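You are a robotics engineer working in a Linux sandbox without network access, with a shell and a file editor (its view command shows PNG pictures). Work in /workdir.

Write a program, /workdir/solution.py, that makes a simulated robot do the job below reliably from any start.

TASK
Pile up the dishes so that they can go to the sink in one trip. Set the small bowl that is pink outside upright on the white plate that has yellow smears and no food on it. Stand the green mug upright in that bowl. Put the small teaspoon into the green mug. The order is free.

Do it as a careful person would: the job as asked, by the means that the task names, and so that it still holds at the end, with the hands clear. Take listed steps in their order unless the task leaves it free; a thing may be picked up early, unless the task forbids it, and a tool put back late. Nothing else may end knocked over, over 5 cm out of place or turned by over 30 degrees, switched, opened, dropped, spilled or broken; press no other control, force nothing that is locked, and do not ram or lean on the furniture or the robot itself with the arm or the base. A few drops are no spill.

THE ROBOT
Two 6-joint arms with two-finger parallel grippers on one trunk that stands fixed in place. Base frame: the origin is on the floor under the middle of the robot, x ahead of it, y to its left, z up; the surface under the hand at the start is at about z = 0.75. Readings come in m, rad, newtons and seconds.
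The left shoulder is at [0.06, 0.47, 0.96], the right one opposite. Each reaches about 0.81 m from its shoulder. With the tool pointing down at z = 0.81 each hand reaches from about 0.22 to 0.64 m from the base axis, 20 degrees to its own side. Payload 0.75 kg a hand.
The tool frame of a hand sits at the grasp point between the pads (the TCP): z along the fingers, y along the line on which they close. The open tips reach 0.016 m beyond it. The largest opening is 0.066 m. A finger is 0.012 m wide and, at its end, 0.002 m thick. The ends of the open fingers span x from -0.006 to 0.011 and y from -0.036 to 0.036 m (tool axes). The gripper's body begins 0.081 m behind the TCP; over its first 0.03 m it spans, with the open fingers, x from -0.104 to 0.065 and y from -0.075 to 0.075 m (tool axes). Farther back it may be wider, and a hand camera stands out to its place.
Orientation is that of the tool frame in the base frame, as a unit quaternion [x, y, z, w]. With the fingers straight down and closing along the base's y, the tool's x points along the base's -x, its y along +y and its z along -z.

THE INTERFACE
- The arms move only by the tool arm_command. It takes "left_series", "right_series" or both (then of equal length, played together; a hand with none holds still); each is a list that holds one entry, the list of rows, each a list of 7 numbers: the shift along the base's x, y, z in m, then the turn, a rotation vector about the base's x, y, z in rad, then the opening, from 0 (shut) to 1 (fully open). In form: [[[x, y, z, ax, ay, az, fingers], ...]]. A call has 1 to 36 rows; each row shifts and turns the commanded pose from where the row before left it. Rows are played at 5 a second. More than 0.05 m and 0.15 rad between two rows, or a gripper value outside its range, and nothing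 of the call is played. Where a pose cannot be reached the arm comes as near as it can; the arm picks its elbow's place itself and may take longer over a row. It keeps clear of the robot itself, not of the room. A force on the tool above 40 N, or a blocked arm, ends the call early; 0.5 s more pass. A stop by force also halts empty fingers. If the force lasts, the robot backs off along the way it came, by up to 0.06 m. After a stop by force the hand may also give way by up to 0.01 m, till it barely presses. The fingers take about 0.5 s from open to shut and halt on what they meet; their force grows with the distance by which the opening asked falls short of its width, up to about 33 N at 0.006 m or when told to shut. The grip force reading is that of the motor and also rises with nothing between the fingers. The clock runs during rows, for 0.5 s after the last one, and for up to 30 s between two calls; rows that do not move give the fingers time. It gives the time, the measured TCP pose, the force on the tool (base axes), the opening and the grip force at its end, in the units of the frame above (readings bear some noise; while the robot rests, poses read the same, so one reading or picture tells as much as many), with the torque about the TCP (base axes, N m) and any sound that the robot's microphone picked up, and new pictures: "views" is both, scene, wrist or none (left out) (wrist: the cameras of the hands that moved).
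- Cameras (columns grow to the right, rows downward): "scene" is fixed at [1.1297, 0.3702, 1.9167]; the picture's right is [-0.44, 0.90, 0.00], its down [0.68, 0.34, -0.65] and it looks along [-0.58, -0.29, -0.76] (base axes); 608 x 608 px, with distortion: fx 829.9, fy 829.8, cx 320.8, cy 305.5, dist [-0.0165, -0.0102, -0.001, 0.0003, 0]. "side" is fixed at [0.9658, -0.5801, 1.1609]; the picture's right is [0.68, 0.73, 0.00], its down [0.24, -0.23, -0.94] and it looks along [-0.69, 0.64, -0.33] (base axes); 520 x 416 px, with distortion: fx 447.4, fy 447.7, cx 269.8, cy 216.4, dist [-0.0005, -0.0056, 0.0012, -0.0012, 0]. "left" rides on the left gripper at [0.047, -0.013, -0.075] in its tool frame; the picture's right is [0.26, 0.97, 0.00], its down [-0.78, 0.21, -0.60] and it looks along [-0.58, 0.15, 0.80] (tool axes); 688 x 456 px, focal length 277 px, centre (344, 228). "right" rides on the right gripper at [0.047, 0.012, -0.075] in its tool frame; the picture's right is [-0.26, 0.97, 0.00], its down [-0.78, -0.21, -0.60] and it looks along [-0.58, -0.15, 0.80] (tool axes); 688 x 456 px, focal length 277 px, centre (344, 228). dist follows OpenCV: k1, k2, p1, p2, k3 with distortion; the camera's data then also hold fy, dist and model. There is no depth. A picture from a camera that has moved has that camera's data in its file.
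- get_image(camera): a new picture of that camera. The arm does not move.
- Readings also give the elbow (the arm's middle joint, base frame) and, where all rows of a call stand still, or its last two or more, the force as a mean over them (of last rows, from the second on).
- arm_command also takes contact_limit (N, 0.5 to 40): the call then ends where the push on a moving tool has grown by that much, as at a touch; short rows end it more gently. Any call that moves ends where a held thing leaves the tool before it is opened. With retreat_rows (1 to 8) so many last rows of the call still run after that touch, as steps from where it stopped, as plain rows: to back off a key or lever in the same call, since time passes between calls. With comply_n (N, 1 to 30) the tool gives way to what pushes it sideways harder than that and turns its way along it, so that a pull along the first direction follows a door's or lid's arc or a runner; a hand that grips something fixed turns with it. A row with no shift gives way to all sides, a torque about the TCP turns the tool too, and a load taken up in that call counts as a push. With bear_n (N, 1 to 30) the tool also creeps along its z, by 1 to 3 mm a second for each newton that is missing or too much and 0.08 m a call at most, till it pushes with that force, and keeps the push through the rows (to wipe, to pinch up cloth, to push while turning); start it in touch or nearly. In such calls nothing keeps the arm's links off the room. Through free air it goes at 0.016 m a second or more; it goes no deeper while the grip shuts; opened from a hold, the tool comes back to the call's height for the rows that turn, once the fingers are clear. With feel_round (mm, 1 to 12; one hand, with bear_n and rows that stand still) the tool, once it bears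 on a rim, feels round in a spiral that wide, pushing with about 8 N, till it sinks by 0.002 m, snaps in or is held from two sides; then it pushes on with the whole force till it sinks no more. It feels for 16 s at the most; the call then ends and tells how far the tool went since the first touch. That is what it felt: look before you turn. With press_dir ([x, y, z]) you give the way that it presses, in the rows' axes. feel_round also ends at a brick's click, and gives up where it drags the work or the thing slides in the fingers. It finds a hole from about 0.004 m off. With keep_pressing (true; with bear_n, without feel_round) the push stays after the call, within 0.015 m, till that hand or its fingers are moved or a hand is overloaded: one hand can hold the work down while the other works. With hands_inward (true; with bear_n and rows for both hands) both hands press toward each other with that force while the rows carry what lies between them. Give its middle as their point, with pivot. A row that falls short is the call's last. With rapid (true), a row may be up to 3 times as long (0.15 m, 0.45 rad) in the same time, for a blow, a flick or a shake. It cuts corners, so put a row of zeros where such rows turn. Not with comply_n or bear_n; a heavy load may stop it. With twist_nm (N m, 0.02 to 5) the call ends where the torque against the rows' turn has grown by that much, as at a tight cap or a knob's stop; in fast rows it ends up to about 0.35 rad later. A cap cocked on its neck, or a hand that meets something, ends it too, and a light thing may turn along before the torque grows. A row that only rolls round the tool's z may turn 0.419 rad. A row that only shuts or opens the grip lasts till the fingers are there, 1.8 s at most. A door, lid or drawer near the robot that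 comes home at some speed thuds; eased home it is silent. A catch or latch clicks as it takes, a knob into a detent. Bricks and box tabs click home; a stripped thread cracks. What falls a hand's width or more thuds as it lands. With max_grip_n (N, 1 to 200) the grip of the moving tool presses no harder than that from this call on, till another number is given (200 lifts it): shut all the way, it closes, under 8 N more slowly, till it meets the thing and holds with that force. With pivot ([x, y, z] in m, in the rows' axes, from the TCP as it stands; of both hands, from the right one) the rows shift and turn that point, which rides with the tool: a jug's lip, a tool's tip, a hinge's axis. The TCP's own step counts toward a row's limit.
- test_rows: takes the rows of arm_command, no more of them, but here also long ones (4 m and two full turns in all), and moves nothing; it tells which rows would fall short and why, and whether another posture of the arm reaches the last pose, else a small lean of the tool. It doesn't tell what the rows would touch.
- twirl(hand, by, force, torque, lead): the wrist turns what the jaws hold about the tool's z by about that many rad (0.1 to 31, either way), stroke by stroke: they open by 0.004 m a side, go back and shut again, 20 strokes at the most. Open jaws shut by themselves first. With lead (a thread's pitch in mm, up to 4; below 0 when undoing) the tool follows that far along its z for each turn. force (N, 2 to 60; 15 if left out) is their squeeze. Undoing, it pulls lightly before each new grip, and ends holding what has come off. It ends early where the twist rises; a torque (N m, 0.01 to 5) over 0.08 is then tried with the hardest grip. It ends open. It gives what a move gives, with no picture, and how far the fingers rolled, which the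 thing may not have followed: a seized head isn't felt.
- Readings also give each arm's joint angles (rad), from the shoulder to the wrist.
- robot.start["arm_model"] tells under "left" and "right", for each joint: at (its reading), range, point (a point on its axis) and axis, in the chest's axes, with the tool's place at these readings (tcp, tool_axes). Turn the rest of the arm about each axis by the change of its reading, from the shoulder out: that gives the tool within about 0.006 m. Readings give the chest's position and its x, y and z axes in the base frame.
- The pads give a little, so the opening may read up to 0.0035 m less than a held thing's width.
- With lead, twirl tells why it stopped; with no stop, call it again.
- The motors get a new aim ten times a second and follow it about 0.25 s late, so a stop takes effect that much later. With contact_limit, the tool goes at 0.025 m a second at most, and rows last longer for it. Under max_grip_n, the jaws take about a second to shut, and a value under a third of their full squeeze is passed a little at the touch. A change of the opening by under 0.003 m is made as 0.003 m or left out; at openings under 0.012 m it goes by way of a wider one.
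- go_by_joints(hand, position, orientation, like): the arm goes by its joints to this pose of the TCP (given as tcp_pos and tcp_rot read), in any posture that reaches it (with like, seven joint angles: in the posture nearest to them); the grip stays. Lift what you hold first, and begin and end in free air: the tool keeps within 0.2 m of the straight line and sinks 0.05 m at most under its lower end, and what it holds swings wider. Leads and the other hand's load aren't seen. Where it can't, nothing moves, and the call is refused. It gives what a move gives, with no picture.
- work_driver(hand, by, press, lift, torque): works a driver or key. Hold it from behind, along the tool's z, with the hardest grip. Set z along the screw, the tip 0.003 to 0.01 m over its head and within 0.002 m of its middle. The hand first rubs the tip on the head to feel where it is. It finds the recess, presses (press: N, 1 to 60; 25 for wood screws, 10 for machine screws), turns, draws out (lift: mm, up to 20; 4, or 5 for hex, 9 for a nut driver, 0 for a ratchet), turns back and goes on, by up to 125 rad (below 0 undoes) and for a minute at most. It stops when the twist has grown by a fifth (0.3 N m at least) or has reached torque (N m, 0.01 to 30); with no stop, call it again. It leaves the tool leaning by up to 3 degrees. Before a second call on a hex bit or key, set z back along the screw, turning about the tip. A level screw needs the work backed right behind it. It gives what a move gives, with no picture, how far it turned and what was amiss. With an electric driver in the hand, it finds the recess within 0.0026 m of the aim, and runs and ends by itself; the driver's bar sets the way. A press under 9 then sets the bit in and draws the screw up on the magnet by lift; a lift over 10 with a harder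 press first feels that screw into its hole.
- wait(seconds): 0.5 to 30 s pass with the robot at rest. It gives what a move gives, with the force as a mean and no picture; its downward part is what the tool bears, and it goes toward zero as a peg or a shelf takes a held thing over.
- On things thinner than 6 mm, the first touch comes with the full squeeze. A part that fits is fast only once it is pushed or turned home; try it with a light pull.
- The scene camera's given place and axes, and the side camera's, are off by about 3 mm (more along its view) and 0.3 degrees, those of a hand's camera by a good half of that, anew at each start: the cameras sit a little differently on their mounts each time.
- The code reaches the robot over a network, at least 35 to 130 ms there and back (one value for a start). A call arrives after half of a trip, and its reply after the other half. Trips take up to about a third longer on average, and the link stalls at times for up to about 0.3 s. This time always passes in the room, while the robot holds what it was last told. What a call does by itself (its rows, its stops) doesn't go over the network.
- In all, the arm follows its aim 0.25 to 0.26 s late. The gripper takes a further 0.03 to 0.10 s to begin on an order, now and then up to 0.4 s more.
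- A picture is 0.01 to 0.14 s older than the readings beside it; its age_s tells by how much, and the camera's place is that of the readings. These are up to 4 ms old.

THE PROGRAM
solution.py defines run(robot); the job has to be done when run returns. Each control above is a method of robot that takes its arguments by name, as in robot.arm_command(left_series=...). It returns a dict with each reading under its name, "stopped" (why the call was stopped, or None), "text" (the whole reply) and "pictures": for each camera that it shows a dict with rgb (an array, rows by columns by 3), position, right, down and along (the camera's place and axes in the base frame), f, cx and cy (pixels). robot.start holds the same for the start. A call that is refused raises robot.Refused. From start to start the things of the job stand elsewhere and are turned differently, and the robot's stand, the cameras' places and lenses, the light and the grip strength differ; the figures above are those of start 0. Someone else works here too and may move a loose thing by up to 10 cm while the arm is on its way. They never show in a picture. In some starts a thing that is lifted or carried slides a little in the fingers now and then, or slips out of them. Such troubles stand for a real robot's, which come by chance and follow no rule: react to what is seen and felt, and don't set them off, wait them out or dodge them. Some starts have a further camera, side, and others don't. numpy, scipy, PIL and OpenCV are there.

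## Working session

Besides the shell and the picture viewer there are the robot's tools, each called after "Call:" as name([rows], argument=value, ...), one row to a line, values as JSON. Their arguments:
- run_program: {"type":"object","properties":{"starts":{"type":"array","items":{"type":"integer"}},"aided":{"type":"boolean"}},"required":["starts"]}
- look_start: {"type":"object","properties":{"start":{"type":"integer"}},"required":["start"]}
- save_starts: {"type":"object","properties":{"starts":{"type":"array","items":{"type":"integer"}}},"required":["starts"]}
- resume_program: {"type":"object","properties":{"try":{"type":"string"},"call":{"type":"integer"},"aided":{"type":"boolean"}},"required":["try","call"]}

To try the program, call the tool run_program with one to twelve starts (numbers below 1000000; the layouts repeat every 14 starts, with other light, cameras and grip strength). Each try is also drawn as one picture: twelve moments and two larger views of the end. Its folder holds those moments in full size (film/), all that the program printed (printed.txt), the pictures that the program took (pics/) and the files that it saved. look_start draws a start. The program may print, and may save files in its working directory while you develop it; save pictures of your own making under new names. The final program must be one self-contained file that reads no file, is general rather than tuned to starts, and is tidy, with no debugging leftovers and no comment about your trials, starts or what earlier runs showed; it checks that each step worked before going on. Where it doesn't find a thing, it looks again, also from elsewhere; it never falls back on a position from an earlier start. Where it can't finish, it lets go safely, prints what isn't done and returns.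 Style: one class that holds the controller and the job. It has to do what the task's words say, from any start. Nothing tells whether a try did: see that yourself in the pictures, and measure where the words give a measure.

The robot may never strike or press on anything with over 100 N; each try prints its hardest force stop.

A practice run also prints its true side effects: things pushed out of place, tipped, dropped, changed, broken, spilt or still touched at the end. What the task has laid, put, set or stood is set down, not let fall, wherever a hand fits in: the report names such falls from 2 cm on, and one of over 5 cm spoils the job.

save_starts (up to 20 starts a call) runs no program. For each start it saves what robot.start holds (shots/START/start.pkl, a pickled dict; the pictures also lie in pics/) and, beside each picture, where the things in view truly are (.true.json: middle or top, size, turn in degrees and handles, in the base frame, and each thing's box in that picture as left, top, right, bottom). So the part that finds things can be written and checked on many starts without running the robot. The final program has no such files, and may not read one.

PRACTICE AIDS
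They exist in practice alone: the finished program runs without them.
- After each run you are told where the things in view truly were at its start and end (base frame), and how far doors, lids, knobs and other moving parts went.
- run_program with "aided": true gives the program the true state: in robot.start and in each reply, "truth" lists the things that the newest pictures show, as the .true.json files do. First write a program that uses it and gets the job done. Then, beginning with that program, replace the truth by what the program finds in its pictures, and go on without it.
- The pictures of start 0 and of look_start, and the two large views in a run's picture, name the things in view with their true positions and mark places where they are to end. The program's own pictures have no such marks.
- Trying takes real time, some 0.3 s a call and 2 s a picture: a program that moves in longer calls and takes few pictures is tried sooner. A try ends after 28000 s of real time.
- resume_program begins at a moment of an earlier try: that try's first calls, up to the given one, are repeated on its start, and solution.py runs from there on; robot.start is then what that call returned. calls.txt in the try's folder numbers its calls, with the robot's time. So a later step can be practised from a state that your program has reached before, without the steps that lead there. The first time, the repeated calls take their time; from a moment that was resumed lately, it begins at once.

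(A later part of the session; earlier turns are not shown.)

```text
END calls 144 clock 206.0 cpu 18

start 75: the program ran to its end; ended at 221 s after 150 calls; force stops 0; side effects: none; picture: runs/016_start75/film.png
truly, at the start (base frame, m): small bowl middle [0.389, 0.251, 0.781], turned 11.0 degrees; curry plate middle [0.382, -0.108, 0.764], turned -100.0 degrees; mug middle [0.454, 0.084, 0.797], turned -3.0 degrees; teaspoon middle [0.619, -0.108, 0.757], turned 7.0 degrees; tumbler middle [0.53, 0.345, 0.796], turned -90.0 degrees; bread crumb middle [0.61, 0.2, 0.752], turned -90.0 degrees; mug middle [0.665, 0.325, 0.797], turned 110.0 degrees; toothpick holder middle [0.279, -0.311, 0.764], turned -46.0 degrees; holder cap middle [0.254, -0.334, 0.764], turned -49.0 degrees
truly, at the end (base frame, m): small bowl middle [0.382, -0.115, 0.786], turned -34.0 degrees; curry plate middle [0.382, -0.108, 0.764], turned -100.0 degrees; mug middle [0.388, -0.123, 0.821], turned -47.0 degrees; teaspoon middle [0.358, -0.099, 0.84], turned -40.0 degrees; jug lid middle [0.482, -0.552, 0.97], turned 28.0 degrees; water jug middle [0.46, -0.564, 0.859], turned 28.0 degrees; holder cap middle [0.254, -0.334, 0.764], turned -49.0 degrees; toothpick holder middle [0.279, -0.311, 0.764], turned -46.0 degrees; yoghurt plate middle [0.296, -0.655, 0.764], turned -15.0 degrees; jug lid middle [0.551, -0.72, 0.997], turned 2.0 degrees; tumbler middle [0.53, 0.345, 0.796], turned -90.0 degrees
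 -6] r[-3.8, -0.7, -2.7] g0.0072 s* (0.357 -0.115 0.958 t72)[-4 -4 5 T72]
138 196s look r S:bmp W:p e[-6, -6, -8] r[-4.0, -0.6, -3.0] g0.0072 s* (0.357 -0.116 0.865 t72)[-3 -4 2 T72]
142 land [11.2  8.   4.  -0.9]
146 209s SURVEY m (0.370 -0.126 0.774 t8)[-3 -12 1 T6] b (0.380 -0.124 0.755 t0)[-2 -9 -0 T0] p (0.382 -0.117 0.750 t0)[-0 -9 -0 T0]
149 215s look r S:bmp W:bmp e[5, -5, 2] r[-4.0, -2.0, -3.6] g0.0656 
UNDONE []
                                                                                                                                                                                                                                                                                                                                                                                                                                                                                                                                                                                                                                                                                                                                                                                                                                                                                                                                                                                                                                                                                                                                                                                                                                                                                                                                                                                                                                                                                                                                                                                                                                                                                                                                                                                                                                                                                                                                                                                                                                                      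                          
TILTS {'b': 0, 'p': 0, 'm': 6, 's': 61}
END calls 150 clock 220.8 cpu 21

start 70: the program ran to its end; ended at 277 s after 181 calls; force stops 1, the hardest at 40 N; side effects: none; picture: runs/016_start70/film.png
truly, at the start (base frame, m): small bowl middle [0.427, 0.224, 0.781], turned -115.0 degrees; curry plate middle [0.292, -0.047, 0.764], turned 93.0 degrees; mug middle [0.492, 0.008, 0.797], turned -168.0 degrees; teaspoon middle [0.644, -0.107, 0.757], turned -123.0 degrees; toothpick holder middle [0.279, -0.261, 0.764], turned -46.0 degrees; holder cap middle [0.255, -0.284, 0.764], turned -49.0 degrees
truly, at the end (base frame, m): small bowl middle [0.295, -0.053, 0.786], turned -146.0 degrees; curry plate middle [0.292, -0.047, 0.764], turned 93.0 degrees; mug middle [0.287, -0.054, 0.822], turned -176.0 degrees; teaspoon middle [0.284, -0.053, 0.843], turned -28.0 degrees; jug lid middle [0.482, -0.502, 0.97], turned 28.0 degrees; water jug middle [0.46, -0.514, 0.859], turned 28.0 degrees; yoghurt plate middle [0.296, -0.605, 0.764], turned -15.0 degrees; jug lid middle [0.551, -0.67, 0.997], turned 2.0 degrees; holder cap middle [0.255, -0.284, 0.764], turned -49.0 degrees; toothpick holder middle [0.279, -0.261, 0.764], turned -46.0 degrees; tumbler middle [0.53, 0.395, 0.796], turned -90.0 degrees; water jug middle [0.529, -0.671, 0.869], turned 2.0 degrees
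-10] r[-1.6, -3.8, -2.6] g0.0071 s* (0.287 -0.048 0.956 t71)[-5 2 -2 T74]
169 250s look r S:bmp W: e[-13, 8, -10] r[-1.6, -3.8, -2.6] g0.0071 s* (0.285 -0.046 0.869 t72)[-4 3 -2 T74]
173 land [ 9.5  5.4  2.  -1.8]
177 264s SURVEY m (0.303 -0.055 0.774 t3)[-5 -2 -2 T4] b (0.292 -0.057 0.755 t0)[-3 -4 -0 T0] p (0.290 -0.051 0.750 t0)[-2 -4 -0 T0]
180 270s look l S:bmp W:bmp e[-4, -2, 4] r[-1.3, -0.4, 2.8] g0.0657 
UNDONE []
                                                                                                                                                                                                                                                                                                                                                                                                                                                                                                                                                                                                                                                                                                                                                                                                                                                                                                                                                                                                                                                                                                                                                                                                                                                                                                                                                                                                                                                                                                                                                                                                                                                                                                                                                                                                                                                                                                                                                                                                                                                      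                          
TILTS {'b': 0, 'p': 0, 'm': 4, 's': 62}
END calls 181 clock 276.5 cpu 24

start 64: the program ran to its end; ended at 311 s after 206 calls; force stops 0; side effects: none; picture: runs/016_start64/film.png
truly, at the start (base frame, m): small bowl middle [0.278, 0.146, 0.781], turned 94.0 degrees; curry plate middle [0.34, -0.224, 0.764], turned -120.0 degrees; mug middle [0.648, -0.099, 0.797], turned -139.0 degrees; teaspoon middle [0.621, -0.366, 0.757], turned -176.0 degrees; toothpick holder middle [0.279, -0.411, 0.764], turned -46.0 degrees; holder cap middle [0.255, -0.434, 0.764], turned -49.0 degrees; tumbler middle [0.53, 0.245, 0.796], turned -90.0 degrees
truly, at the end (base frame, m): small bowl middle [0.347, -0.207, 0.786], turned 59.0 degrees; curry plate middle [0.34, -0.224, 0.764], turned -120.0 degrees; mug middle [0.345, -0.215, 0.821], turned -103.0 degrees; teaspoon middle [0.362, -0.212, 0.844], turned 118.0 degrees; jug lid middle [0.482, -0.652, 0.97], turned 28.0 degrees; holder cap middle [0.255, -0.434, 0.764], turned -49.0 degrees; toothpick holder middle [0.279, -0.411, 0.764], turned -46.0 degrees; water jug middle [0.46, -0.664, 0.859], turned 28.0 degrees; yoghurt plate middle [0.296, -0.755, 0.764], turned -15.0 degrees
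 -11] r[-3.8, -1.2, 1.8] g0.0080 s* (0.356 -0.211 0.960 t72)[0 -6 -15 T75]
194 287s look r S:bmp W: e[0, 5, -11] r[-3.8, -1.2, 1.8] g0.0080 s* (0.356 -0.211 0.868 t72)[-1 -7 -15 T74]
198 land [10.2  6.4  2.6 -1.4]
202 302s SURVEY m (0.349 -0.196 0.773 t6)[-3 -3 -3 T6] b (0.343 -0.209 0.755 t0)[-4 -2 0 T0] p (0.338 -0.225 0.750 t0)[-2 -1 -0 T0]
205 306s look r S:bmp W:bmp e[-5, -4, -9] r[-1.6, -2.3, 0.1] g0.0659 
UNDONE []
                                                                                                                                                                                                                                                                                                                                                                                                                                                                                                                                                                                                                                                                                                                                                                                                                                                                                                                                                                                                                                                                                                                                                                                                                                                                                                                                                                                                                                                                                                                                                                                                                                                                                                                                                                                                                                                                                                                                                                                                                                                      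                          
TILTS {'b': 0, 'p': 0, 'm': 6, 's': 65}
END calls 206 clock 310.7 cpu 26

start 66: the program ran to its end; ended at 208 s after 153 calls; force stops 0; side effects: shelf mug tipped; picture: runs/016_start66/film.png
truly, at the start (base frame, m): small bowl middle [0.278, -0.033, 0.781], turned 32.0 degrees; curry plate middle [0.342, -0.304, 0.764], turned 53.0 degrees; mug middle [0.524, -0.231, 0.797], turned -90.0 degrees; teaspoon middle [0.616, -0.245, 0.757], turned 98.0 degrees; tumbler middle [0.53, 0.145, 0.796], turned -90.0 degrees; toothpick holder middle [0.279, -0.511, 0.764], turned -46.0 degrees; holder cap middle [0.255, -0.534, 0.764], turned -49.0 degrees
truly, at the end (base frame, m): small bowl middle [0.315, -0.319, 0.786], turned 19.0 degrees; curry plate middle [0.335, -0.303, 0.764], turned 60.0 degrees; mug middle [0.325, -0.333, 0.823], turned -58.0 degrees; teaspoon middle [0.341, -0.296, 0.812], turned -160.0 degrees; toothpick holder middle [0.279, -0.511, 0.764], turned -46.0 degrees; holder cap middle [0.255, -0.534, 0.764], turned -49.0 degrees
] r[-1.0, 3.4, -1.9] g0.0420 m (0.294 -0.332 0.787 t47)[5 6 0 T53]
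Traceback (most recent call last):
  File "solution.py", line 1626, in run
    spy.job = _Job(spy); spy.job.run()
                         ~~~~~~~~~~~^^
  File "solution.py", line 1500, in run
    self.move(left[0])
    ~~~~~~~~~^^^^^^^^^
  File "solution.py", line 1486, in move
    del self.things['spoon']
        ~~~~~~~~~~~^^^^^^^^^
KeyError: 'spoon'

                                                                                                                                                                                                                                                                                                                                                                                                                                                                                                                                                                                                                                                                                                                                                                                                                                                                                                                                                                                                                                                                                                                                                                                                                                                                                                                                                                                                                                                                                                                                                                                                                                                                                                                                                                                                                                                                                                                                                                                                                                                                                
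TILTS {'b': 0, 'p': 0, 'm': 53, 's': 110}
END calls 153 clock 208.2 cpu 24

start 72: the program ran to its end; ended at 232 s after 164 calls; force stops 0; side effects: none; picture: runs/016_start72/film.png
truly, at the start (base frame, m): small bowl middle [0.35, 0.037, 0.781], turned 40.0 degrees; curry plate middle [0.296, -0.202, 0.764], turned 100.0 degrees; mug middle [0.467, 0.056, 0.797], turned 86.0 degrees; teaspoon middle [0.617, -0.111, 0.757], turned -156.0 degrees; toothpick holder middle [0.229, -0.361, 0.764], turned -46.0 degrees; tumbler middle [0.48, 0.295, 0.796], turned -90.0 degrees; holder cap middle [0.204, -0.384, 0.764], turned -49.0 degrees
truly, at the end (base frame, m): small bowl middle [0.302, -0.197, 0.786], turned 24.0 degrees; curry plate middle [0.296, -0.202, 0.764], turned 100.0 degrees; mug middle [0.302, -0.188, 0.821], turned 83.0 degrees; teaspoon middle [0.276, -0.196, 0.844], turned -44.0 degrees; jug lid middle [0.432, -0.602, 0.97], turned 28.0 degrees; water jug middle [0.41, -0.614, 0.859], turned 28.0 degrees; holder cap middle [0.204, -0.384, 0.764], turned -49.0 degrees; toothpick holder middle [0.229, -0.361, 0.764], turned -46.0 degrees; jug lid middle [0.501, -0.77, 0.997], turned 2.0 degrees; yoghurt plate middle [0.246, -0.705, 0.764], turned -15.0 degrees; tumbler middle [0.48, 0.295, 0.796], turned -90.0 degrees
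 e[1, 14, -13] r[-2.1, -3.4, 3.8] g0.0074 s* (0.290 -0.189 0.958 t72)[9 9 -3 T77]
152 210s look r S:bmp W: e[1, 14, -13] r[-2.1, -3.4, 3.8] g0.0074 s* (0.296 -0.189 0.870 t72)[12 11 -4 T77]
156 land [ 9.3  5.3  1.4 -3.2]
160 224s SURVEY m (0.304 -0.198 0.774 t2)[4 8 0 T4] b (0.311 -0.191 0.755 t0)[9 6 0 T0] p (0.306 -0.196 0.750 t0)[10 6 -0 T0]
163 228s look r S:bmp W:bmp e[5, 10, -7] r[-1.7, -3.7, 3.3] g0.0656 
UNDONE []
                                                                                                                                                                                                                                                                                                                                                                                                                                                                                                                                                                                                                                                                                                                                                                                                                                                                                                                                                                                                                                                                                                                                                                                                                                                                                                                                                                                                                                                                                                                                                                                                                                                                                                                                                                                                                                                                                                                                                                                                                                                      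                          
TILTS {'b': 0, 'p': 0, 'm': 4, 's': 68}
END calls 164 clock 231.6 cpu 21

start 74: the program ran to its end; ended at 277 s after 185 calls; force stops 0; side effects: none; picture: runs/016_start74/film.png
truly, at the start (base frame, m): small bowl middle [0.412, 0.218, 0.781], turned 51.0 degrees; curry plate middle [0.35, -0.026, 0.764], turned 2.0 degrees; mug middle [0.589, 0.112, 0.797], turned -91.0 degrees; teaspoon middle [0.541, -0.087, 0.757], turned -175.0 degrees; toothpick holder middle [0.279, -0.261, 0.764], turned -46.0 degrees; holder cap middle [0.254, -0.284, 0.764], turned -49.0 degrees
truly, at the end (base frame, m): small bowl middle [0.354, -0.032, 0.786], turned 25.0 degrees; curry plate middle [0.35, -0.026, 0.764], turned 2.0 degrees; mug middle [0.346, -0.038, 0.821], turned -129.0 degrees; teaspoon middle [0.363, -0.026, 0.839], turned 161.0 degrees; jug lid middle [0.482, -0.502, 0.97], turned 28.0 degrees; water jug middle [0.46, -0.514, 0.859], turned 28.0 degrees; yoghurt plate middle [0.296, -0.605, 0.764], turned -15.0 degrees; jug lid middle [0.551, -0.67, 0.997], turned 2.0 degrees; holder cap middle [0.254, -0.284, 0.764], turned -49.0 degrees; toothpick holder middle [0.279, -0.261, 0.764], turned -46.0 degrees; tumbler middle [0.53, 0.395, 0.796], turned -90.0 degrees; water jug middle [0.529, -0.671, 0.869], turned 2.0 degrees
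W: e[10, -8, 0] r[-1.4, 1.6, 0.9] g0.0070 s* (0.368 -0.030 0.955 t72)[3 1 3 T76]
173 250s look r S:bmp W: e[10, -8, 0] r[-1.4, 1.6, 0.9] g0.0070 s* (0.367 -0.029 0.868 t72)[1 3 0 T77]
177 land [10.6  5.8  3.3 -3.4]
181 265s SURVEY m (0.353 -0.027 0.773 t7)[-6 1 1 T11] b (0.350 -0.031 0.755 t0)[-4 1 -0 T0] p (0.347 -0.024 0.750 t0)[-3 2 -0 T0]
184 271s look l S:bmp W:bmp e[-6, -2, -7] r[0.1, -2.2, -1.1] g0.0661 
UNDONE []
                                                                                                                                                                                                                                                                                                                                                                                                                                                                                                                                                                                                                                                                                                                                                                                                                                                                                                                                                                                                                                                                                                                                                                                                                                                                                                                                                                                                                                                                                                                                                                                                                                                                                                                                                                                                                                                                                                                                                                                                                                                       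                         
TILTS {'b': 0, 'p': 0, 'm': 11, 's': 69}
END calls 185 clock 277.2 cpu 24

start 77: the program ran to its end; ended at 191 s after 133 calls; force stops 0; side effects: none; picture: runs/016_start77/film.png
truly, at the start (base frame, m): small bowl middle [0.257, 0.155, 0.781], turned 169.0 degrees; curry plate middle [0.286, -0.118, 0.764], turned -103.0 degrees; mug middle [0.519, 0.141, 0.797], turned 76.0 degrees; teaspoon middle [0.576, -0.16, 0.757], turned -47.0 degrees; toothpick holder middle [0.279, -0.311, 0.764], turned -46.0 degrees; holder cap middle [0.254, -0.334, 0.764], turned -49.0 degrees; tumbler middle [0.53, 0.345, 0.796], turned -90.0 degrees; bread crumb middle [0.61, 0.2, 0.752], turned -90.0 degrees; bread crumb middle [0.617, 0.211, 0.752], turned 10.0 degrees
truly, at the end (base frame, m): small bowl middle [0.285, -0.113, 0.786], turned -175.0 degrees; curry plate middle [0.286, -0.118, 0.764], turned -103.0 degrees; mug middle [0.295, -0.113, 0.821], turned 5.0 degrees; teaspoon middle [0.256, -0.104, 0.844], turned -33.0 degrees; jug lid middle [0.482, -0.552, 0.97], turned 28.0 degrees; water jug middle [0.46, -0.564, 0.859], turned 28.0 degrees; holder cap middle [0.254, -0.334, 0.764], turned -49.0 degrees; toothpick holder middle [0.279, -0.311, 0.764], turned -46.0 degrees; yoghurt plate middle [0.296, -0.655, 0.764], turned -15.0 degrees; jug lid middle [0.551, -0.72, 0.997], turned 2.0 degrees; tumbler middle [0.53, 0.345, 0.796], turned -90.0 degrees
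r S:bmp W:bm e[0, 2, 9] r[1.5, 0.8, -3.1] g0.0078 s* (0.267 -0.112 0.958 t72)[3 -3 5 T79]
121 168s look r S:bmp W:bp e[1, 2, 6] r[1.6, 0.4, -3.2] g0.0078 s* (0.266 -0.110 0.866 t72)[5 -3 4 T79]
125 land [9.8 6.4 2.8 0.2]
129 181s SURVEY m (0.279 -0.121 0.774 t2)[2 -4 1 T3] b (0.288 -0.116 0.755 t0)[3 -3 0 T0] p (0.290 -0.119 0.750 t0)[4 -1 -0 T0]
132 186s look r S:bmp W:bmp e[-2, 2, 5] r[1.7, 0.6, -3.2] g0.0658 
UNDONE []
                                                                                                                                                                                                                                                                                                                                                                                                                                                                                                                                                                                                                                                                                                                                                                                                                                                                                                                                                                                                                                                                                                                                                                                                                                                                                                                                                                                                                                                                                                                                                                                                                                                                                                                                                                                                                                                                                                                                                                                                                                                      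                          
TILTS {'b': 0, 'p': 0, 'm': 3, 's': 69}
END calls 133 clock 190.7 cpu 20

start 76: the program ran to its end; ended at 364 s after 251 calls; force stops 0; side effects: none; picture: runs/016_start76/film.png
truly, at the start (base frame, m): small bowl middle [0.33, 0.241, 0.781], turned 34.0 degrees; curry plate middle [0.288, -0.006, 0.764], turned -61.0 degrees; mug middle [0.659, 0.148, 0.797], turned 59.0 degrees; teaspoon middle [0.577, -0.072, 0.757], turned -107.0 degrees; toothpick holder middle [0.279, -0.211, 0.764], turned -46.0 degrees; holder cap middle [0.254, -0.234, 0.764], turned -49.0 degrees
truly, at the end (base frame, m): small bowl middle [0.286, -0.011, 0.786], turned 19.0 degrees; curry plate middle [0.288, -0.006, 0.764], turned -61.0 degrees; mug middle [0.293, -0.005, 0.821], turned 31.0 degrees; teaspoon middle [0.273, 0.002, 0.838], turned -62.0 degrees; jug lid middle [0.482, -0.452, 0.97], turned 28.0 degrees; water jug middle [0.46, -0.464, 0.859], turned 28.0 degrees; yoghurt plate middle [0.296, -0.555, 0.764], turned -15.0 degrees; jug lid middle [0.551, -0.62, 0.997], turned 2.0 degrees; holder cap middle [0.254, -0.234, 0.764], turned -49.0 degrees; water jug middle [0.529, -0.621, 0.869], turned 2.0 degrees; tumbler middle [0.53, 0.445, 0.796], turned -90.0 degrees; toothpick holder middle [0.279, -0.211, 0.764], turned -46.0 degrees
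 W: e[0, 3, 8] r[0.5, -0.5, 1.3] g0.0077 s* (0.272 -0.004 0.954 t72)[-8 6 1 T71]
236 333s look r S:bmp W: e[0, 3, 8] r[0.5, -0.5, 1.3] g0.0077 s* (0.274 0.000 0.868 t72)[-10 8 3 T71]
243 land [8.8 5.6 2.9 1.5 0.7 0.2]
247 352s SURVEY m (0.276 -0.019 0.774 t8)[-5 4 -0 T9] b (0.284 -0.008 0.755 t0)[-2 3 0 T0] p (0.287 -0.004 0.750 t0)[-1 2 -0 T0]
250 357s look l S:bmp W:bmp e[-3, 7, -5] r[1.2, -1.8, -3.8] g0.0659 
UNDONE []
                                                                                                                                                                                                                                                                                                                                                                                                                                                                                                                                                                                                                                                                                                                                                                                                                                                                                                                                                                                                                                                                                                                                                                                                                                                                                                                                                                                                                                                                                                                                                                                                                                                                                                                                                                                                                                                                                                                                                                                                                                                      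                          
TILTS {'b': 0, 'p': 0, 'm': 9, 's': 58}
END calls 251 clock 363.5 cpu 32

start 82: the program ran to its end; ended at 170 s after 114 calls; force stops 0; side effects: none; picture: runs/016_start82/film.png
truly, at the start (base frame, m): small bowl middle [0.432, 0.154, 0.781], turned 103.0 degrees; curry plate middle [0.291, -0.086, 0.764], turned -72.0 degrees; mug middle [0.517, -0.064, 0.797], turned -84.0 degrees; teaspoon middle [0.653, -0.121, 0.757], turned -19.0 degrees; toothpick holder middle [0.279, -0.311, 0.764], turned -46.0 degrees; holder cap middle [0.255, -0.334, 0.764], turned -49.0 degrees
truly, at the end (base frame, m): small bowl middle [0.291, -0.088, 0.786], turned 75.0 degrees; curry plate middle [0.291, -0.086, 0.764], turned -72.0 degrees; mug middle [0.292, -0.097, 0.821], turned -76.0 degrees; teaspoon middle [0.267, -0.063, 0.846], turned -38.0 degrees; jug lid middle [0.482, -0.552, 0.97], turned 28.0 degrees; water jug middle [0.46, -0.564, 0.859], turned 28.0 degrees; holder cap middle [0.255, -0.334, 0.764], turned -49.0 degrees; toothpick holder middle [0.279, -0.311, 0.764], turned -46.0 degrees; yoghurt plate middle [0.296, -0.655, 0.764], turned -15.0 degrees; jug lid middle [0.551, -0.72, 0.997], turned 2.0 degrees; tumbler middle [0.53, 0.345, 0.796], turned -90.0 degrees
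e[0, 3, 2] r[-1.0, -0.2, -1.6] g0.0084 s* (0.273 -0.077 0.957 t72)[3 -3 9 T77]
101 141s look r S:bmp W:bp e[-1, -2, 0] r[-0.3, -0.2, -1.9] g0.0084 s* (0.277 -0.079 0.867 t72)[2 -7 9 T77]
106 land [9.6 6.9 4.9 4.2 3.7]
110 157s SURVEY m (0.283 -0.086 0.774 t2)[-1 -6 1 T2] b (0.289 -0.093 0.755 t0)[-2 -5 0 T0] p (0.291 -0.092 0.750 t0)[-0 -6 -0 T0]
113 164s look l S:bmp W:bmp e[0, -3, 1] r[-2.4, 2.4, 2.7] g0.0661 
UNDONE []
                                                                                                                                                                                                                                                                                                                                                                                                                                                                                                                                                                                                                                                                                                                                                                                                                                                                                                                                                                                                                                                                                                                                                                                                                                                                                                                                                                                                                                                                                                                                                                                                                                                                                                                                                                                                                                                                                                                                                                                                                                                      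                          
TILTS {'b': 0, 'p': 0, 'm': 2, 's': 71}
END calls 114 clock 170.2 cpu 16
```

```bash
cd /workdir && wc -l src/*.py && cat src/a_head.py
```

```text
  125 src/a_head.py
  509 src/b_vision.py
  185 src/c_arms.py
  695 src/d_job.py
   53 src/y_exp.py
  117 src/z_dev.py
 1684 total
"""Pile up the dishes: the pink bowl on the smeared plate, the green mug in the
bowl, the teaspoon in the mug.

Poses are 4x4 matrices in the base frame. A thing's frame has its origin under
its middle, z up, and x toward the mug's handle or the spoon's head.
"""
from contextlib import suppress
from types import SimpleNamespace

import cv2
import numpy as np
from scipy.linalg import block_diag
from scipy.ndimage import map_coordinates
from scipy.spatial.transform import Rotation

TABLE = 0.75
HANDS = ('left', 'right')
UP = np.array([0.0, 0.0, 1.0])
WORK_AREA = ((0.14, 0.86), (-0.66, 0.56))
SPOON_AREA = ((0.22, 0.8), (-0.55, 0.5))
LEVEL = (0.01, 0.01, 1e-5, 1e-5, 1e-5, 1e-5)

# The round things. Going outward over the rim, at radius `ring` and height
# `rim`, the picture turns to `colour`. `wall` lists heights and radii of the
# coloured outside.
ROUND = {
    'plate': SimpleNamespace(colour='dark', ring=0.0905, rim=0.0245, radius=0.0925, height=0.028, floor=0.005, wall=None),
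    'bowl': SimpleNamespace(colour='pink', ring=0.0655, rim=0.0605, radius=0.0675, height=0.062, floor=0.018, wall=np.array(
        [[0.008, 0.031], [0.014, 0.040], [0.022, 0.048], [0.030, 0.055], [0.040, 0.061], [0.050, 0.065], [0.061, 0.067]])),
    'mug': SimpleNamespace(colour='green', ring=0.0363, rim=0.0935, radius=0.039, height=0.095, floor=0.010, wall=np.array(
        [[0.003, 0.038], [0.030, 0.038], [0.050, 0.038], [0.065, 0.038], [0.080, 0.038], [0.093, 0.038]])),
    'cup': SimpleNamespace(colour='dark', ring=0.038, rim=0.091, radius=0.042, height=0.095, wall=None),
}
# The teaspoon as it lies: place along it, half width and height.
SPOON = np.array([[-0.070, 0.0, 0.004], [-0.069, 0.003, 0.004], [-0.066, 0.0045, 0.004], [-0.060, 0.0047, 0.004],
                  [-0.045, 0.004, 0.005], [-0.010, 0.0028, 0.009], [0.016, 0.002, 0.013], [0.022, 0.003, 0.012],
                  [0.027, 0.008, 0.011], [0.034, 0.0125, 0.010], [0.045, 0.0145, 0.009], [0.057, 0.012, 0.009],
                  [0.066, 0.007, 0.010], [0.070, 0.0, 0.010]])
SPOON_HEAD = np.array([0.045, 0.0, 0.009])
# The middle of the mug's handle, as distance from the axis and height.
HANDLE = np.array([[0.046, 0.082], [0.056, 0.080], [0.065, 0.073], [0.071, 0.062],
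                   [0.071, 0.050], [0.065, 0.039], [0.056, 0.032], [0.046, 0.029]])


# ------------------------------------------------------------------ geometry

def pose(position=(0.0, 0.0, 0.0), rotation=None):
    """Poses from positions and rotation matrices; both may be stacks."""
    position = np.asarray(position, float)
    rotation = np.eye(3) if rotation is None else np.asarray(rotation, float)
    out = np.zeros(np.broadcast_shapes(position.shape[:-1], rotation.shape[:-2]) + (4, 4))
    out[..., :3, :3], out[..., :3, 3], out[..., 3, 3] = rotation, position, 1.0
    return out


def turn(vector):
    """Rotation matrices from rotation vectors."""
    vector = np.asarray(vector, float)
    return Rotation.from_rotvec(vector.reshape(-1, 3)).as_matrix().reshape(vector.shape + (3,))


def about(axis, angle):
    """Rotation matrices about 'x', 'y' or 'z'."""
    return turn(np.asarray(angle, float)[..., None] * np.eye(3)['xyz'.index(axis)])


def turn_between(first, second):
    """The rotation vector, in base axes, that leads from one pose to another."""
    return Rotation.from_matrix(second[..., :3, :3] @ np.swapaxes(first[..., :3, :3], -1, -2)).as_rotvec()


def nudged(frame, change):
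    """A pose shifted by change[:3] and turned about its origin by change[3:]."""
    change = np.asarray(change, float)
    return pose(frame[..., :3, 3] + change[..., :3], turn(change[..., 3:]) @ frame[..., :3, :3])


def stepped(change):
    """Poses from shifts and from turns about x, then y, then z."""
    return pose(change[..., :3], about('z', change[..., 5]) @ about('y', change[..., 4]) @ about('x', change[..., 3]))


def shifted(frame, shift):
    return pose(frame[..., :3, 3] + shift, frame[..., :3, :3])


def placed(frame, points):
    """Points of a frame (or of a stack of frames) in base coordinates."""
    return points @ np.swapaxes(frame[..., :3, :3], -1, -2) + frame[..., None, :3, 3]


def unit(vector):
    return vector / (np.linalg.norm(vector, axis=-1, keepdims=True) + 1e-12)


def heading(angle):
    angle = np.asarray(angle, float)
    return np.stack([np.cos(angle), np.sin(angle), np.zeros_like(angle)], -1)


def grid(*axes):
    """All combinations of the given values, one per row."""
    return np.stack(np.meshgrid(*axes, indexing='ij'), -1).reshape(-1, len(axes))


def circle(count):
    return np.arange(count) * 2 * np.pi / count


def tilt_of(frame):
    return np.degrees(np.arccos(np.clip(frame[2, 2], -1, 1)))


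def yaw_of(frame):
    return np.arctan2(frame[1, 0], frame[0, 0])


def levelled(frame, height=TABLE):
    return pose((*frame[:2, 3], height), about('z', yaw_of(frame)))


def apart(first, second):
    """Level distance between the origins of two poses."""
    return np.linalg.norm(first[..., :2, 3] - second[..., :2, 3], axis=-1)
```

```bash
cd /workdir && sed -n 1,420p src/d_job.py
```

```text
# ------------------------------------------------------------------- the job

class DishPiler:
    """Sees the dishes, moves the arms and does the job.

    A step that does not go as expected raises RuntimeError; the hand then lets
    go safely and the job goes on from a fresh look at the table.
    """

    def __init__(self, robot):
        self.robot = robot
        self.joints, self.gap = {}, {}
        self.take_readings(robot.start)
        self.sliding = {hand: np.zeros(6) for hand in HANDS}
        self.beyond = {hand: lead(self.joints[hand], self.sliding[hand]) for hand in HANDS}
        self.opening = {hand: 1.0 for hand in HANDS}
        # Where each tool truly is beside its reading, how sure that is, and in which posture it was found.
        self.error = {hand: np.r_[-0.006 * UP, 0.0, 0.0, 0.0] for hand in HANDS}
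        self.doubt = {hand: np.diag(np.square([0.008] * 3 + [0.04] * 3)) for hand in HANDS}
        self.checked_at = dict(self.joints)
        self.checks = {hand: [(self.joints[hand], self.error[hand], self.doubt[hand])] for hand in HANDS}
        self.casts = {}
        self.things = {}
        self.backdrop, self.clutter = None, MAST
        self.handle_votes = np.zeros(72)
        self.held = None
        self.spoon_put = False
        self.spoon_found, self.false_spoons = None, []
        self.vain_searches, self.reseatings = 0, 0

    # ---- motion

    def take_readings(self, reply):
        for hand, side in zip(HANDS, (-1, 1)):
            self.joints[hand] = np.array(reply[hand + '_joint angles'])[[0, 1, 3, 4, 5, 6]] * (side, 1, 1, side, 1, side)
            self.gap[hand] = reply[hand + '_finger_gap']

    def tool(self, hand):
        return nudged(forward(hand, self.joints[hand]), self.error[hand])

    def solve(self, hand, tools):
        return inverse(hand, nudged(tools, -self.error[hand]))

    def send(self, hand, moves, openings=None):
        """Play rows. False if they were cut short by the friction of a stretched arm."""
        rows = np.c_[moves, np.full(len(moves), self.opening[hand]) if openings is None else openings]
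        for part in np.array_split(rows, (len(rows) + 35) // 36):
            reply = self.robot.arm_command(**{hand + '_series': [part.tolist()]})
            self.take_readings(reply)
            if reply['stopped']:
                self.beyond[hand] = np.zeros(6)
                if 'force' in reply['stopped'] and stretch(self.joints[hand]) > 0:
                    return False
                raise RuntimeError(f'the {hand} arm was stopped: {reply["stopped"]}')
        return True

    def set_gap(self, hand, gap, sink=0.0):
        """Open or shut the fingers gently, while the tool sinks by the given depth."""
        moves = np.outer((0.5, 0.5, 0.0, 0.0, 0.0), np.r_[-sink * UP, 0.0, 0.0, 0.0])
        for _ in range(3):
            self.opening[hand] = gap / FULL_GAP
            openings = np.linspace(min(self.gap[hand] / FULL_GAP, 1.0), self.opening[hand], 5)[[1, 2, 3, 4, 4]]
            if self.send(hand, moves, openings):
                return
        raise RuntimeError(f'the {hand} fingers are held up')

    def follow(self, hand, path, speed):
        """Go along a joint path, with the aim ahead of the joints by their sag and friction."""
        for _ in range(8):
            path = paced(hand, np.vstack([self.joints[hand], path]), speed)
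            sliding = [self.sliding[hand]]
            for step in np.diff(path, axis=0):
                sliding.append(np.clip(sliding[-1] + step / 0.002, -1, 1))
            beyond = np.vstack([self.beyond[hand], lead(path, np.array(sliding))[1:]])
            self.sliding[hand], self.beyond[hand] = sliding[-1], beyond[-1]
            aims = forward(hand, path + beyond)
            moves = np.c_[np.diff(aims[:, :3, 3], axis=0), turn_between(aims[:-1], aims[1:])]
            pieces = np.maximum(np.linalg.norm(moves[:, :3], axis=1) / 0.048,
                                np.linalg.norm(moves[:, 3:], axis=1) / 0.145).astype(int) + 1
            if self.send(hand, np.repeat(moves / pieces[:, None], pieces, axis=0)):
                return
            path = path[np.linalg.norm(path[:-1] - self.joints[hand], axis=1).argmin() + 1:]
        raise RuntimeError(f'the {hand} arm is held up')

    def settle(self, hand, goal, tolerance=0.003):
        tolerance += 0.003 * stretch(self.joints[hand])
        for _ in range(3):
            tool = self.tool(hand)
            if max(np.linalg.norm(goal[:3, 3] - tool[:3, 3]), 0.12 * np.linalg.norm(turn_between(tool, goal))) < tolerance:
                return
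            errors = self.solve(hand, goal) - self.joints[hand]
            self.follow(hand, self.joints[hand] + errors * (np.abs(errors) > 0.002), 0.015)

    def smooth(self, path):
        return strain(path).max() < 1.25 and np.abs(np.diff(path, axis=0)).max() < 0.6

    def glide(self, hand, goal, speed=0.015, tolerance=0.003):
        """Move the tool along a straight line."""
        path = self.solve(hand, straight(self.tool(hand), goal))
        if not self.smooth(path):
            raise RuntimeError(f'the {hand} arm cannot go straight there')
        self.follow(hand, path, speed)
        self.settle(hand, goal, tolerance)

    def travel(self, hand, goal):
        """Swing to a posture, raised by the shoulder over all that stands on the table."""
        path = np.linspace(self.joints[hand], goal, 40)
        points = np.r_[BODY, FINGERS]
        obstacles = np.r_[self.obstacles()[1:], TABLE_TOP]
        if self.held:
            points = np.r_[points, placed(self.held.pose, underside(self.held.name))]
        else:
            obstacles[-1, 3] += 0.1
        tools = forward(hand, path)
        far = (np.linalg.norm(tools[:, :3, 3] - tools[[0, -1], None, :3, 3], axis=-1).max(1) > 0.05).any()
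        lifted = path.copy()
        for _ in range(4 * far):
            tools = nudged(forward(hand, lifted), self.error[hand])
            rises = ramped(rise_over(placed(tools, points), obstacles, 0.04), tools[:, :3, 3])
            lifted[:, 1] -= rises / np.maximum(np.linalg.norm((tools[:, :3, 3] - SHOULDER[hand])[:, :2], axis=1), 0.3)
        self.follow(hand, np.vstack([lifted, goal]), 0.02 if self.held else 0.04)

    def swing(self, hand, goal):
        """Travel to a tool pose, going by the check of the hand that was made in the most similar posture."""
        joints = self.solve(hand, goal)
        self.checked_at[hand], self.error[hand], self.doubt[hand] = min(
            self.checks[hand][1:] or self.checks[hand], key=lambda check: np.linalg.norm((check[0] - joints) * (1, 1, 1, 1, 1, 0.2)))
        self.travel(hand, self.solve(hand, goal))

    def park(self, hand):
        if np.abs(self.joints[hand] - PARKED).max() > 0.1:
            self.travel(hand, PARKED)

    def land(self, hand, expected, beyond):
        """Lower the tool in short steps till it is borne, or is `beyond` the height at which it should be.
        The push that builds up is taken off again. Gives how far above that height the tool ends."""
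        heights = [self.tool(hand)[2, 3]]
        while heights[-1] > expected - beyond:
            self.follow(hand, self.solve(hand, shifted(self.tool(hand), -0.004 * UP)), 0.01)
            heights.append(self.tool(hand)[2, 3])
            steps = 2 if heights[-1] < expected + 0.007 else 4
            if len(heights) > steps and (sunk := heights[-1 - steps] - heights[-1]) < 0.0015 * steps:
                self.send(hand, np.r_[(0.004 * steps - sunk) * UP, 0.0, 0.0, 0.0][None])
                break
        return heights[-1] - expected

    # ---- seeing

    def snap(self, camera):
        view = make_view(self.robot.get_image(camera=camera)['pictures'][camera], self.casts.get(camera), camera in HANDS)
        self.casts[camera] = view.cast
        if camera in HANDS:
            view.mount = np.linalg.inv(forward(camera, self.joints[camera])) @ view.camera
            view.camera = self.tool(camera) @ view.mount
        return view

    def standing(self):
        """The round things that are not in the hand, uppermost first."""
        return {name: self.things[name] for name in ('mug', 'bowl', 'plate')
                if name in self.things and not (self.held and self.held.name == name)}

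    def stacked(self, name):
        """Whether a thing is too near the middle of its support to be beside it."""
        support = self.standing().get(SUPPORT.get(name))
        return support is not None and name in self.things and apart(self.things[name], support) < 0.085

    def uncovered(self, view, name):
        """A view without what stands or is held in front of a round thing."""
        order = ['mug', 'bowl', 'plate']
        if name == 'mug' and self.stacked(name):
            view = within_bowl(view, self.things['bowl'])
        if self.held and self.held.name in order:
            order.insert(0, order.pop(order.index(self.held.name)))
        return behind(view, {other: self.things[other] for other in order[:order.index(name)] if other in self.things})

    def freedom(self, name, spread):
        """Spreads of a standing thing's pose; a mug in the bowl may lean."""
        if name == 'mug' and self.stacked(name):
            return np.array([0.002, 0.002, 0.001, 0.04, 0.04, 1e-5])
        return np.array([spread, spread, 1e-5, 1e-5, 1e-5, 1e-5])

    def relocate(self, view, name, area, least):
        """Search an area for a round thing and note its place; False if it does not show there."""
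        view = self.uncovered(view, name)
        found = [frame for frame, score in find_round(view, name, area) if score > least]
        if name == 'plate' and not self.stacked('bowl'):
            found = [frame for frame in found for yellow, food in [plate_marks(view, frame)] if yellow > 0.02 and food < 0.1]
        if not found:
            return False
        known = self.things.get(name, found[0])
        self.things[name] = found[0] @ pose(rotation=about('z', yaw_of(known) - yaw_of(found[0])))
        if name == 'mug' and apart(known, found[0]) > (0.08 if self.stacked(name) else 0.01):
            self.handle_votes[:] = 0.0
        return True

    def seat_mug(self, *views):
        """Find how the mug leans in the bowl, where it can only rock about its middle."""
        seat = pose(self.things['bowl'][:3, 3] + ROUND['bowl'].floor * UP, about('z', yaw_of(self.things['mug']))) @ MUG_SEAT
        middle = pose(ROUND['mug'].height / 2 * UP)
        views = [self.uncovered(view, 'mug') for view in views]
        self.things['mug'] = best_pose(
            lambda frames, slack: sum(evidence(view, 'mug', frames, slack if view.on_hand else slack // 2) for view in views),
            lambda x: nudged(seat @ middle, x) @ np.linalg.inv(middle), (0.002, 0.002, 0.001, 0.2, 0.2, 1e-5))

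    def rest_on_support(self, view, name):
        """Slide a thing along the line of sight to the height of what it stands on, and fit it there."""
        if name == 'mug' and self.stacked(name):
            self.seat_mug(view)
        else:
            frame = self.things[name]
            height = TABLE + ROUND['plate'].floor * self.stacked(name)
            sight = view.camera[:3, 3] - frame[:3, 3]
            self.things[name] = shifted(frame, sight * (height - frame[2, 3]) / sight[2])
        self.things[name] = refined(self.uncovered(view, name), name, self.things[name], self.freedom(name, 0.01))[0]

    def note_handle(self, view):
        """Turn the mug's frame toward where the views so far show its handle."""
        votes = self.handle_votes + handle_evidence(view, self.things['mug'])
        best = sum(np.roll(votes, step) for step in (-1, 0, 0, 1)).argmax()
        self.handle_votes = np.roll(votes, -best)
        self.things['mug'] = self.things['mug'] @ pose(rotation=about('z', circle(72)[best]))

    def note_spoon(self, view, area, least=0.5):
        """Note the most spoon-like thing in an area that has not turned out to be something else."""
        for frame, score in find_spoons(behind(view, self.standing(), 4), area):
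            if score > least and all(np.abs(frame - false).max() > 0.15 or apart(frame, false) > 0.01 for false in self.false_spoons):
                self.things['spoon'] = self.spoon_found = frame
                return True
        return False

    def survey(self):
        """Find everything on the table with both arms out of the way."""
        for hand in HANDS:
            self.park(hand)
        view = self.snap('scene')
        for name in ('mug', 'bowl', 'plate'):
            known = self.things.get(name)
            if known is not None and self.relocate(view, name, around(known, 0.04), 0.15):
                continue
            if not self.relocate(view, name, WORK_AREA, 0.2):
                self.things.pop(name, None)
        for name in reversed(self.standing()):
            self.rest_on_support(view, name)
        if 'mug' in self.things:
            self.note_handle(view)

        clutter, free = find_clutter(behind(view, self.standing(), 4))
        self.backdrop, self.clutter = view, np.r_[MAST, clutter]
        known = self.things.pop('spoon', None)
        if not self.note_spoon(free, SPOON_AREA) and known is not None and not self.spoon_put:
            self.note_spoon(free, around(known, 0.07), 0.2)

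    def look(self, hand):
        """Fit the hand's true pose, what it holds and what stands around to the scene
        picture and the hand's own. Gives, for each camera, the round things it bears out."""
        scene, wrist = self.snap('scene'), self.snap(hand)
        read, mount = forward(hand, self.joints[hand]), wrist.mount
        moved = np.abs(self.joints[hand] - self.checked_at[hand]).max()
        doubt = self.doubt[hand] + np.diag(np.square([min(0.001 + 0.006 * moved, 0.006)] * 3
                                                     + [min(0.01 + 0.03 * moved, 0.035)] * 3))
        error, held = self.error[hand], self.held if self.held and self.held.name in ROUND else None

        background = wrist
        if held:
            downward = np.r_[-read[2, :3] * (1, 0, 1) * SLIDE[held.name], 0.0, 0.0, 0.0]
            in_hand = np.diag(np.square([0.003, 0.002, 0.003, 0.08, 0.08, 0.05])) + np.outer(downward, downward)
            slide = searched(lambda x, slack: evidence(wrist, held.name, nudged(np.eye(4), x) @ held.pose, slack, mount),
                             np.zeros(6), in_hand)
            self.things[held.name] = nudged(read, error) @ nudged(np.eye(4), slide) @ held.pose
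            background = behind(wrist, {held.name: self.things[held.name]}, 4)

        for name, frame in self.standing().items():
            if not shows(self.uncovered(scene, name), name, frame) and self.relocate(scene, name, around(frame, 0.13), 0.3):
                self.rest_on_support(scene, name)
        standing = self.standing()

        def agreement(errors, slack):
            cameras = nudged(read, errors) @ mount
            return sum(evidence(background, name, np.broadcast_to(frame, cameras.shape), slack, cameras)
                       for name, frame in standing.items())

        found = searched(agreement, error, doubt)
        wrist.camera = nudged(read, found) @ mount
        if 'mug' in standing and self.stacked('mug'):
            self.seat_mug(scene, background)
            standing = self.standing()
        names = list(standing) + ([held.name] if held else [])
        if held:
            self.things[held.name] = nudged(read, found) @ nudged(np.eye(4), slide) @ held.pose

        def sightings():
            views = [(camera, name, self.uncovered(view, name)) for camera, view in (('scene', scene), (hand, wrist)) for name in names]
            return [(camera, name, view) for camera, name, view in views if shows(view, name, self.things[name], slack=4)]

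        seen = sightings()

        def state(x):
            tool = nudged(read, error + x[:6])
            frames = {name: nudged(frame, x[6 + 6 * i:12 + 6 * i]) for i, (name, frame) in enumerate(standing.items())}
            if held:
                frames[held.name] = tool @ nudged(np.eye(4), x[-6:]) @ held.pose
            return frames, {'scene': scene.camera, hand: tool @ mount}

        def drawn(x):
            frames, cameras = state(x)
            return [(view, name, frames[name], cameras[camera]) for camera, name, view in seen]

        priors = [doubt] + [np.diag(self.freedom(name, 0.003) ** 2) for name in standing] + ([in_hand] if held else [])
        x = np.r_[found - error, np.zeros(6 * len(standing)), slide if held else []]
        if seen:
            x, covariance = fit_outlines(drawn, x, np.linalg.inv(block_diag(*priors)), (5, 4, 3, 2, 2))
            frames, cameras = state(x)
            self.things.update(frames)
            if any(camera == hand and name in standing for camera, name, _ in seen):
                self.checks[hand].append((self.joints[hand], error + x[:6], covariance[:6, :6]))
            self.checked_at[hand], self.error[hand], self.doubt[hand] = self.joints[hand], error + x[:6], covariance[:6, :6]
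            if held:
                held.pose = nudged(np.eye(4), x[-6:]) @ held.pose
        wrist.camera = self.tool(hand) @ mount
        seen = sightings()
        for _, name, view in seen:
            if name == 'mug' and name in standing:
                self.note_handle(view)
        return SimpleNamespace(hand=hand, scene=scene, wrist=wrist, anywhere={name for _, name, _ in seen},
                               in_wrist={name for camera, name, _ in seen if camera == hand})

    # ---- planning

    def obstacles(self, *leave_out):
        leave_out += (self.held.name,) if self.held else ()
        return np.concatenate([self.clutter] + [cylinders(name, frame) for name, frame in self.things.items()
                                                if name not in leave_out])

    def hold_costs(self, hand, name, frames, holds, most=1.0):
        """What it costs to hold a thing at each of these poses in each of these ways; inf where it can't be."""
        tools = frames[:, None] @ holds
        hanging = frames[:, None, 2, 0] < -0.5
        rise = 0.1 * hanging + 0.06 + 0.03 * (name == 'mug')
        stages = np.stack([tools, standing_off(tools), shifted(tools, rise[..., None] * UP)])
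        joints = self.solve(hand, stages)
        strains = strain(joints).max(0)
        usable = (strains < most) & (np.ptp(joints, axis=0).max(-1) < 1.0)
        if name == 'spoon':
            usable &= ~hanging | (placed(holds, 0.016 * UP[None])[:, 0, 0] < -0.008)
        costs = np.full(usable.shape, np.inf)
        tools = tools[usable]
        fingers = self.obstacles(name, 'plate') if name == 'bowl' else self.obstacles(name)
        room = np.minimum(clearance(placed(tools, BODY), np.r_[self.obstacles(name), TABLE_TOP]),
                          clearance(placed(tools, FINGERS), fingers) + (0.025 if hanging.any() else 0.008))
        risk = 3 * np.clip((0.04 - room) / 0.028, 0, 1) ** 2 + 1.5 * unseen(self.backdrop, placed(tools, BODY)).any(-1)
        effort = 1.5 * strains ** 2 + 5 * stretch(joints).max(0) ** 2
        if name == 'spoon':
            effort += 3 * hanging * np.clip(1 - side_on(self.backdrop, frames)[:, None] / 0.8, 0, 1) ** 2
        costs[usable] = np.where(room > 0.012, effort[usable] + risk, np.inf)
        return costs, joints[0]

    def route(self, hand, name, hold, start, goal):
        """The joint path on which an upright thing is carried over the others to above its goal, or None."""
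        swing = (yaw_of(goal @ np.linalg.inv(start)) + np.pi) % (2 * np.pi) - np.pi
        share = np.linspace(0, 1, 30)
        points = np.r_[underside(name), placed(hold, BODY)]
        for angle in (swing, swing - 2 * np.pi * np.sign(swing)):
            frames = pose(start[:3, 3] + share[:, None] * (goal[:3, 3] - start[:3, 3]),
                          about('z', angle * (share - 1) + yaw_of(goal)))
            rises = rise_over(placed(frames, points), np.r_[self.obstacles(name), TABLE_TOP], 0.022)
            path = self.solve(hand, shifted(frames, ramped(rises, frames[:, :3, 3])[:, None] * UP) @ hold)
            if self.smooth(path):
                return path
        return None

    def cheapest(self, name, goals, onward, caution):
        """The cheapest hand, grasp and goal with which a thing can be carried; `onward` is each goal's own cost."""
        takes, holds, risks = grasps(name)
        options = []
        for hand in HANDS:
            first, start = self.hold_costs(hand, name, self.things[name][None], takes)
            first = first[0] + caution * risks
            usable = np.argsort(first)[:min(np.isfinite(first).sum(), 40000 // len(goals))]
            second, end = self.hold_costs(hand, name, goals, holds[usable])
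            total = first[usable] + second + onward[:, None] + 0.08 * np.square(end - start[:, usable])[..., 3:].sum(-1)
            for goal, hold in zip(*np.unravel_index(np.argsort(total, axis=None)[:60], total.shape)):
                options.append(SimpleNamespace(cost=total[goal, hold], hand=hand, goal=goals[goal],
                                               take=takes[usable[hold]], hold=holds[usable[hold]]))
        for option in sorted((option for option in options if option.cost < np.inf), key=lambda option: option.cost):
            if name == 'spoon' or self.route(option.hand, name, option.hold, self.things[name], option.goal) is not None:
                return option
        return SimpleNamespace(cost=np.inf)

    def free_spots(self, name):
        """Poses on the bare table amid the dishes at which a thing can be left for another grasp."""
        spots = on_level(((0.32, 0.6), (-0.3, 0.26)), 0.05)
        spots = spots[clearance(spots[:, None, :3, 3] - UP, self.obstacles(name)) > 0.095]
        spots = spots[bare(self.backdrop, spots, 0.08)]
        return (spots[:, None] @ pose(rotation=about('z', circle(12 if name == 'spoon' else 4)))).reshape(-1, 4, 4)

    def onward_costs(self, name, spots, goals):
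        """What it would cost to bring a thing from each of these spots to its support."""
        takes, holds, risks = grasps(name)
        costs = np.full(len(spots), np.inf)
        for hand in HANDS:
            last = self.hold_costs(hand, name, goals, holds)[0].min(0) + risks
            usable = np.argsort(last)[:40]
            costs = np.minimum(costs, (self.hold_costs(hand, name, spots, takes[usable])[0] + last[usable]).min(1))
        return costs

    def plan(self, name, aside=False):
        """Which hand takes a thing how, and where it goes: to its support, or else to a free spot."""
        goals = resting_poses(name, self.things[SUPPORT[name]])
        best = self.cheapest(name, goals, np.full(len(goals), np.inf if aside else 0.0), 1.0)
        best.direct = True
        if best.cost > 4.0 and len(spots := self.free_spots(name)):
            onward = 3.0 + 3.0 * apart(spots, self.things[name]) + self.onward_costs(name, spots, goals)
            relay = self.cheapest(name, spots, onward, 0.5)
            relay.direct = False
            best = min(best, relay, key=lambda option: option.cost)
        if best.cost == np.inf:
            self.false_spoons += [self.spoon_found] * (name == 'spoon')
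            raise RuntimeError(f'no hand can bring the {name} to the {SUPPORT[name]}')
```

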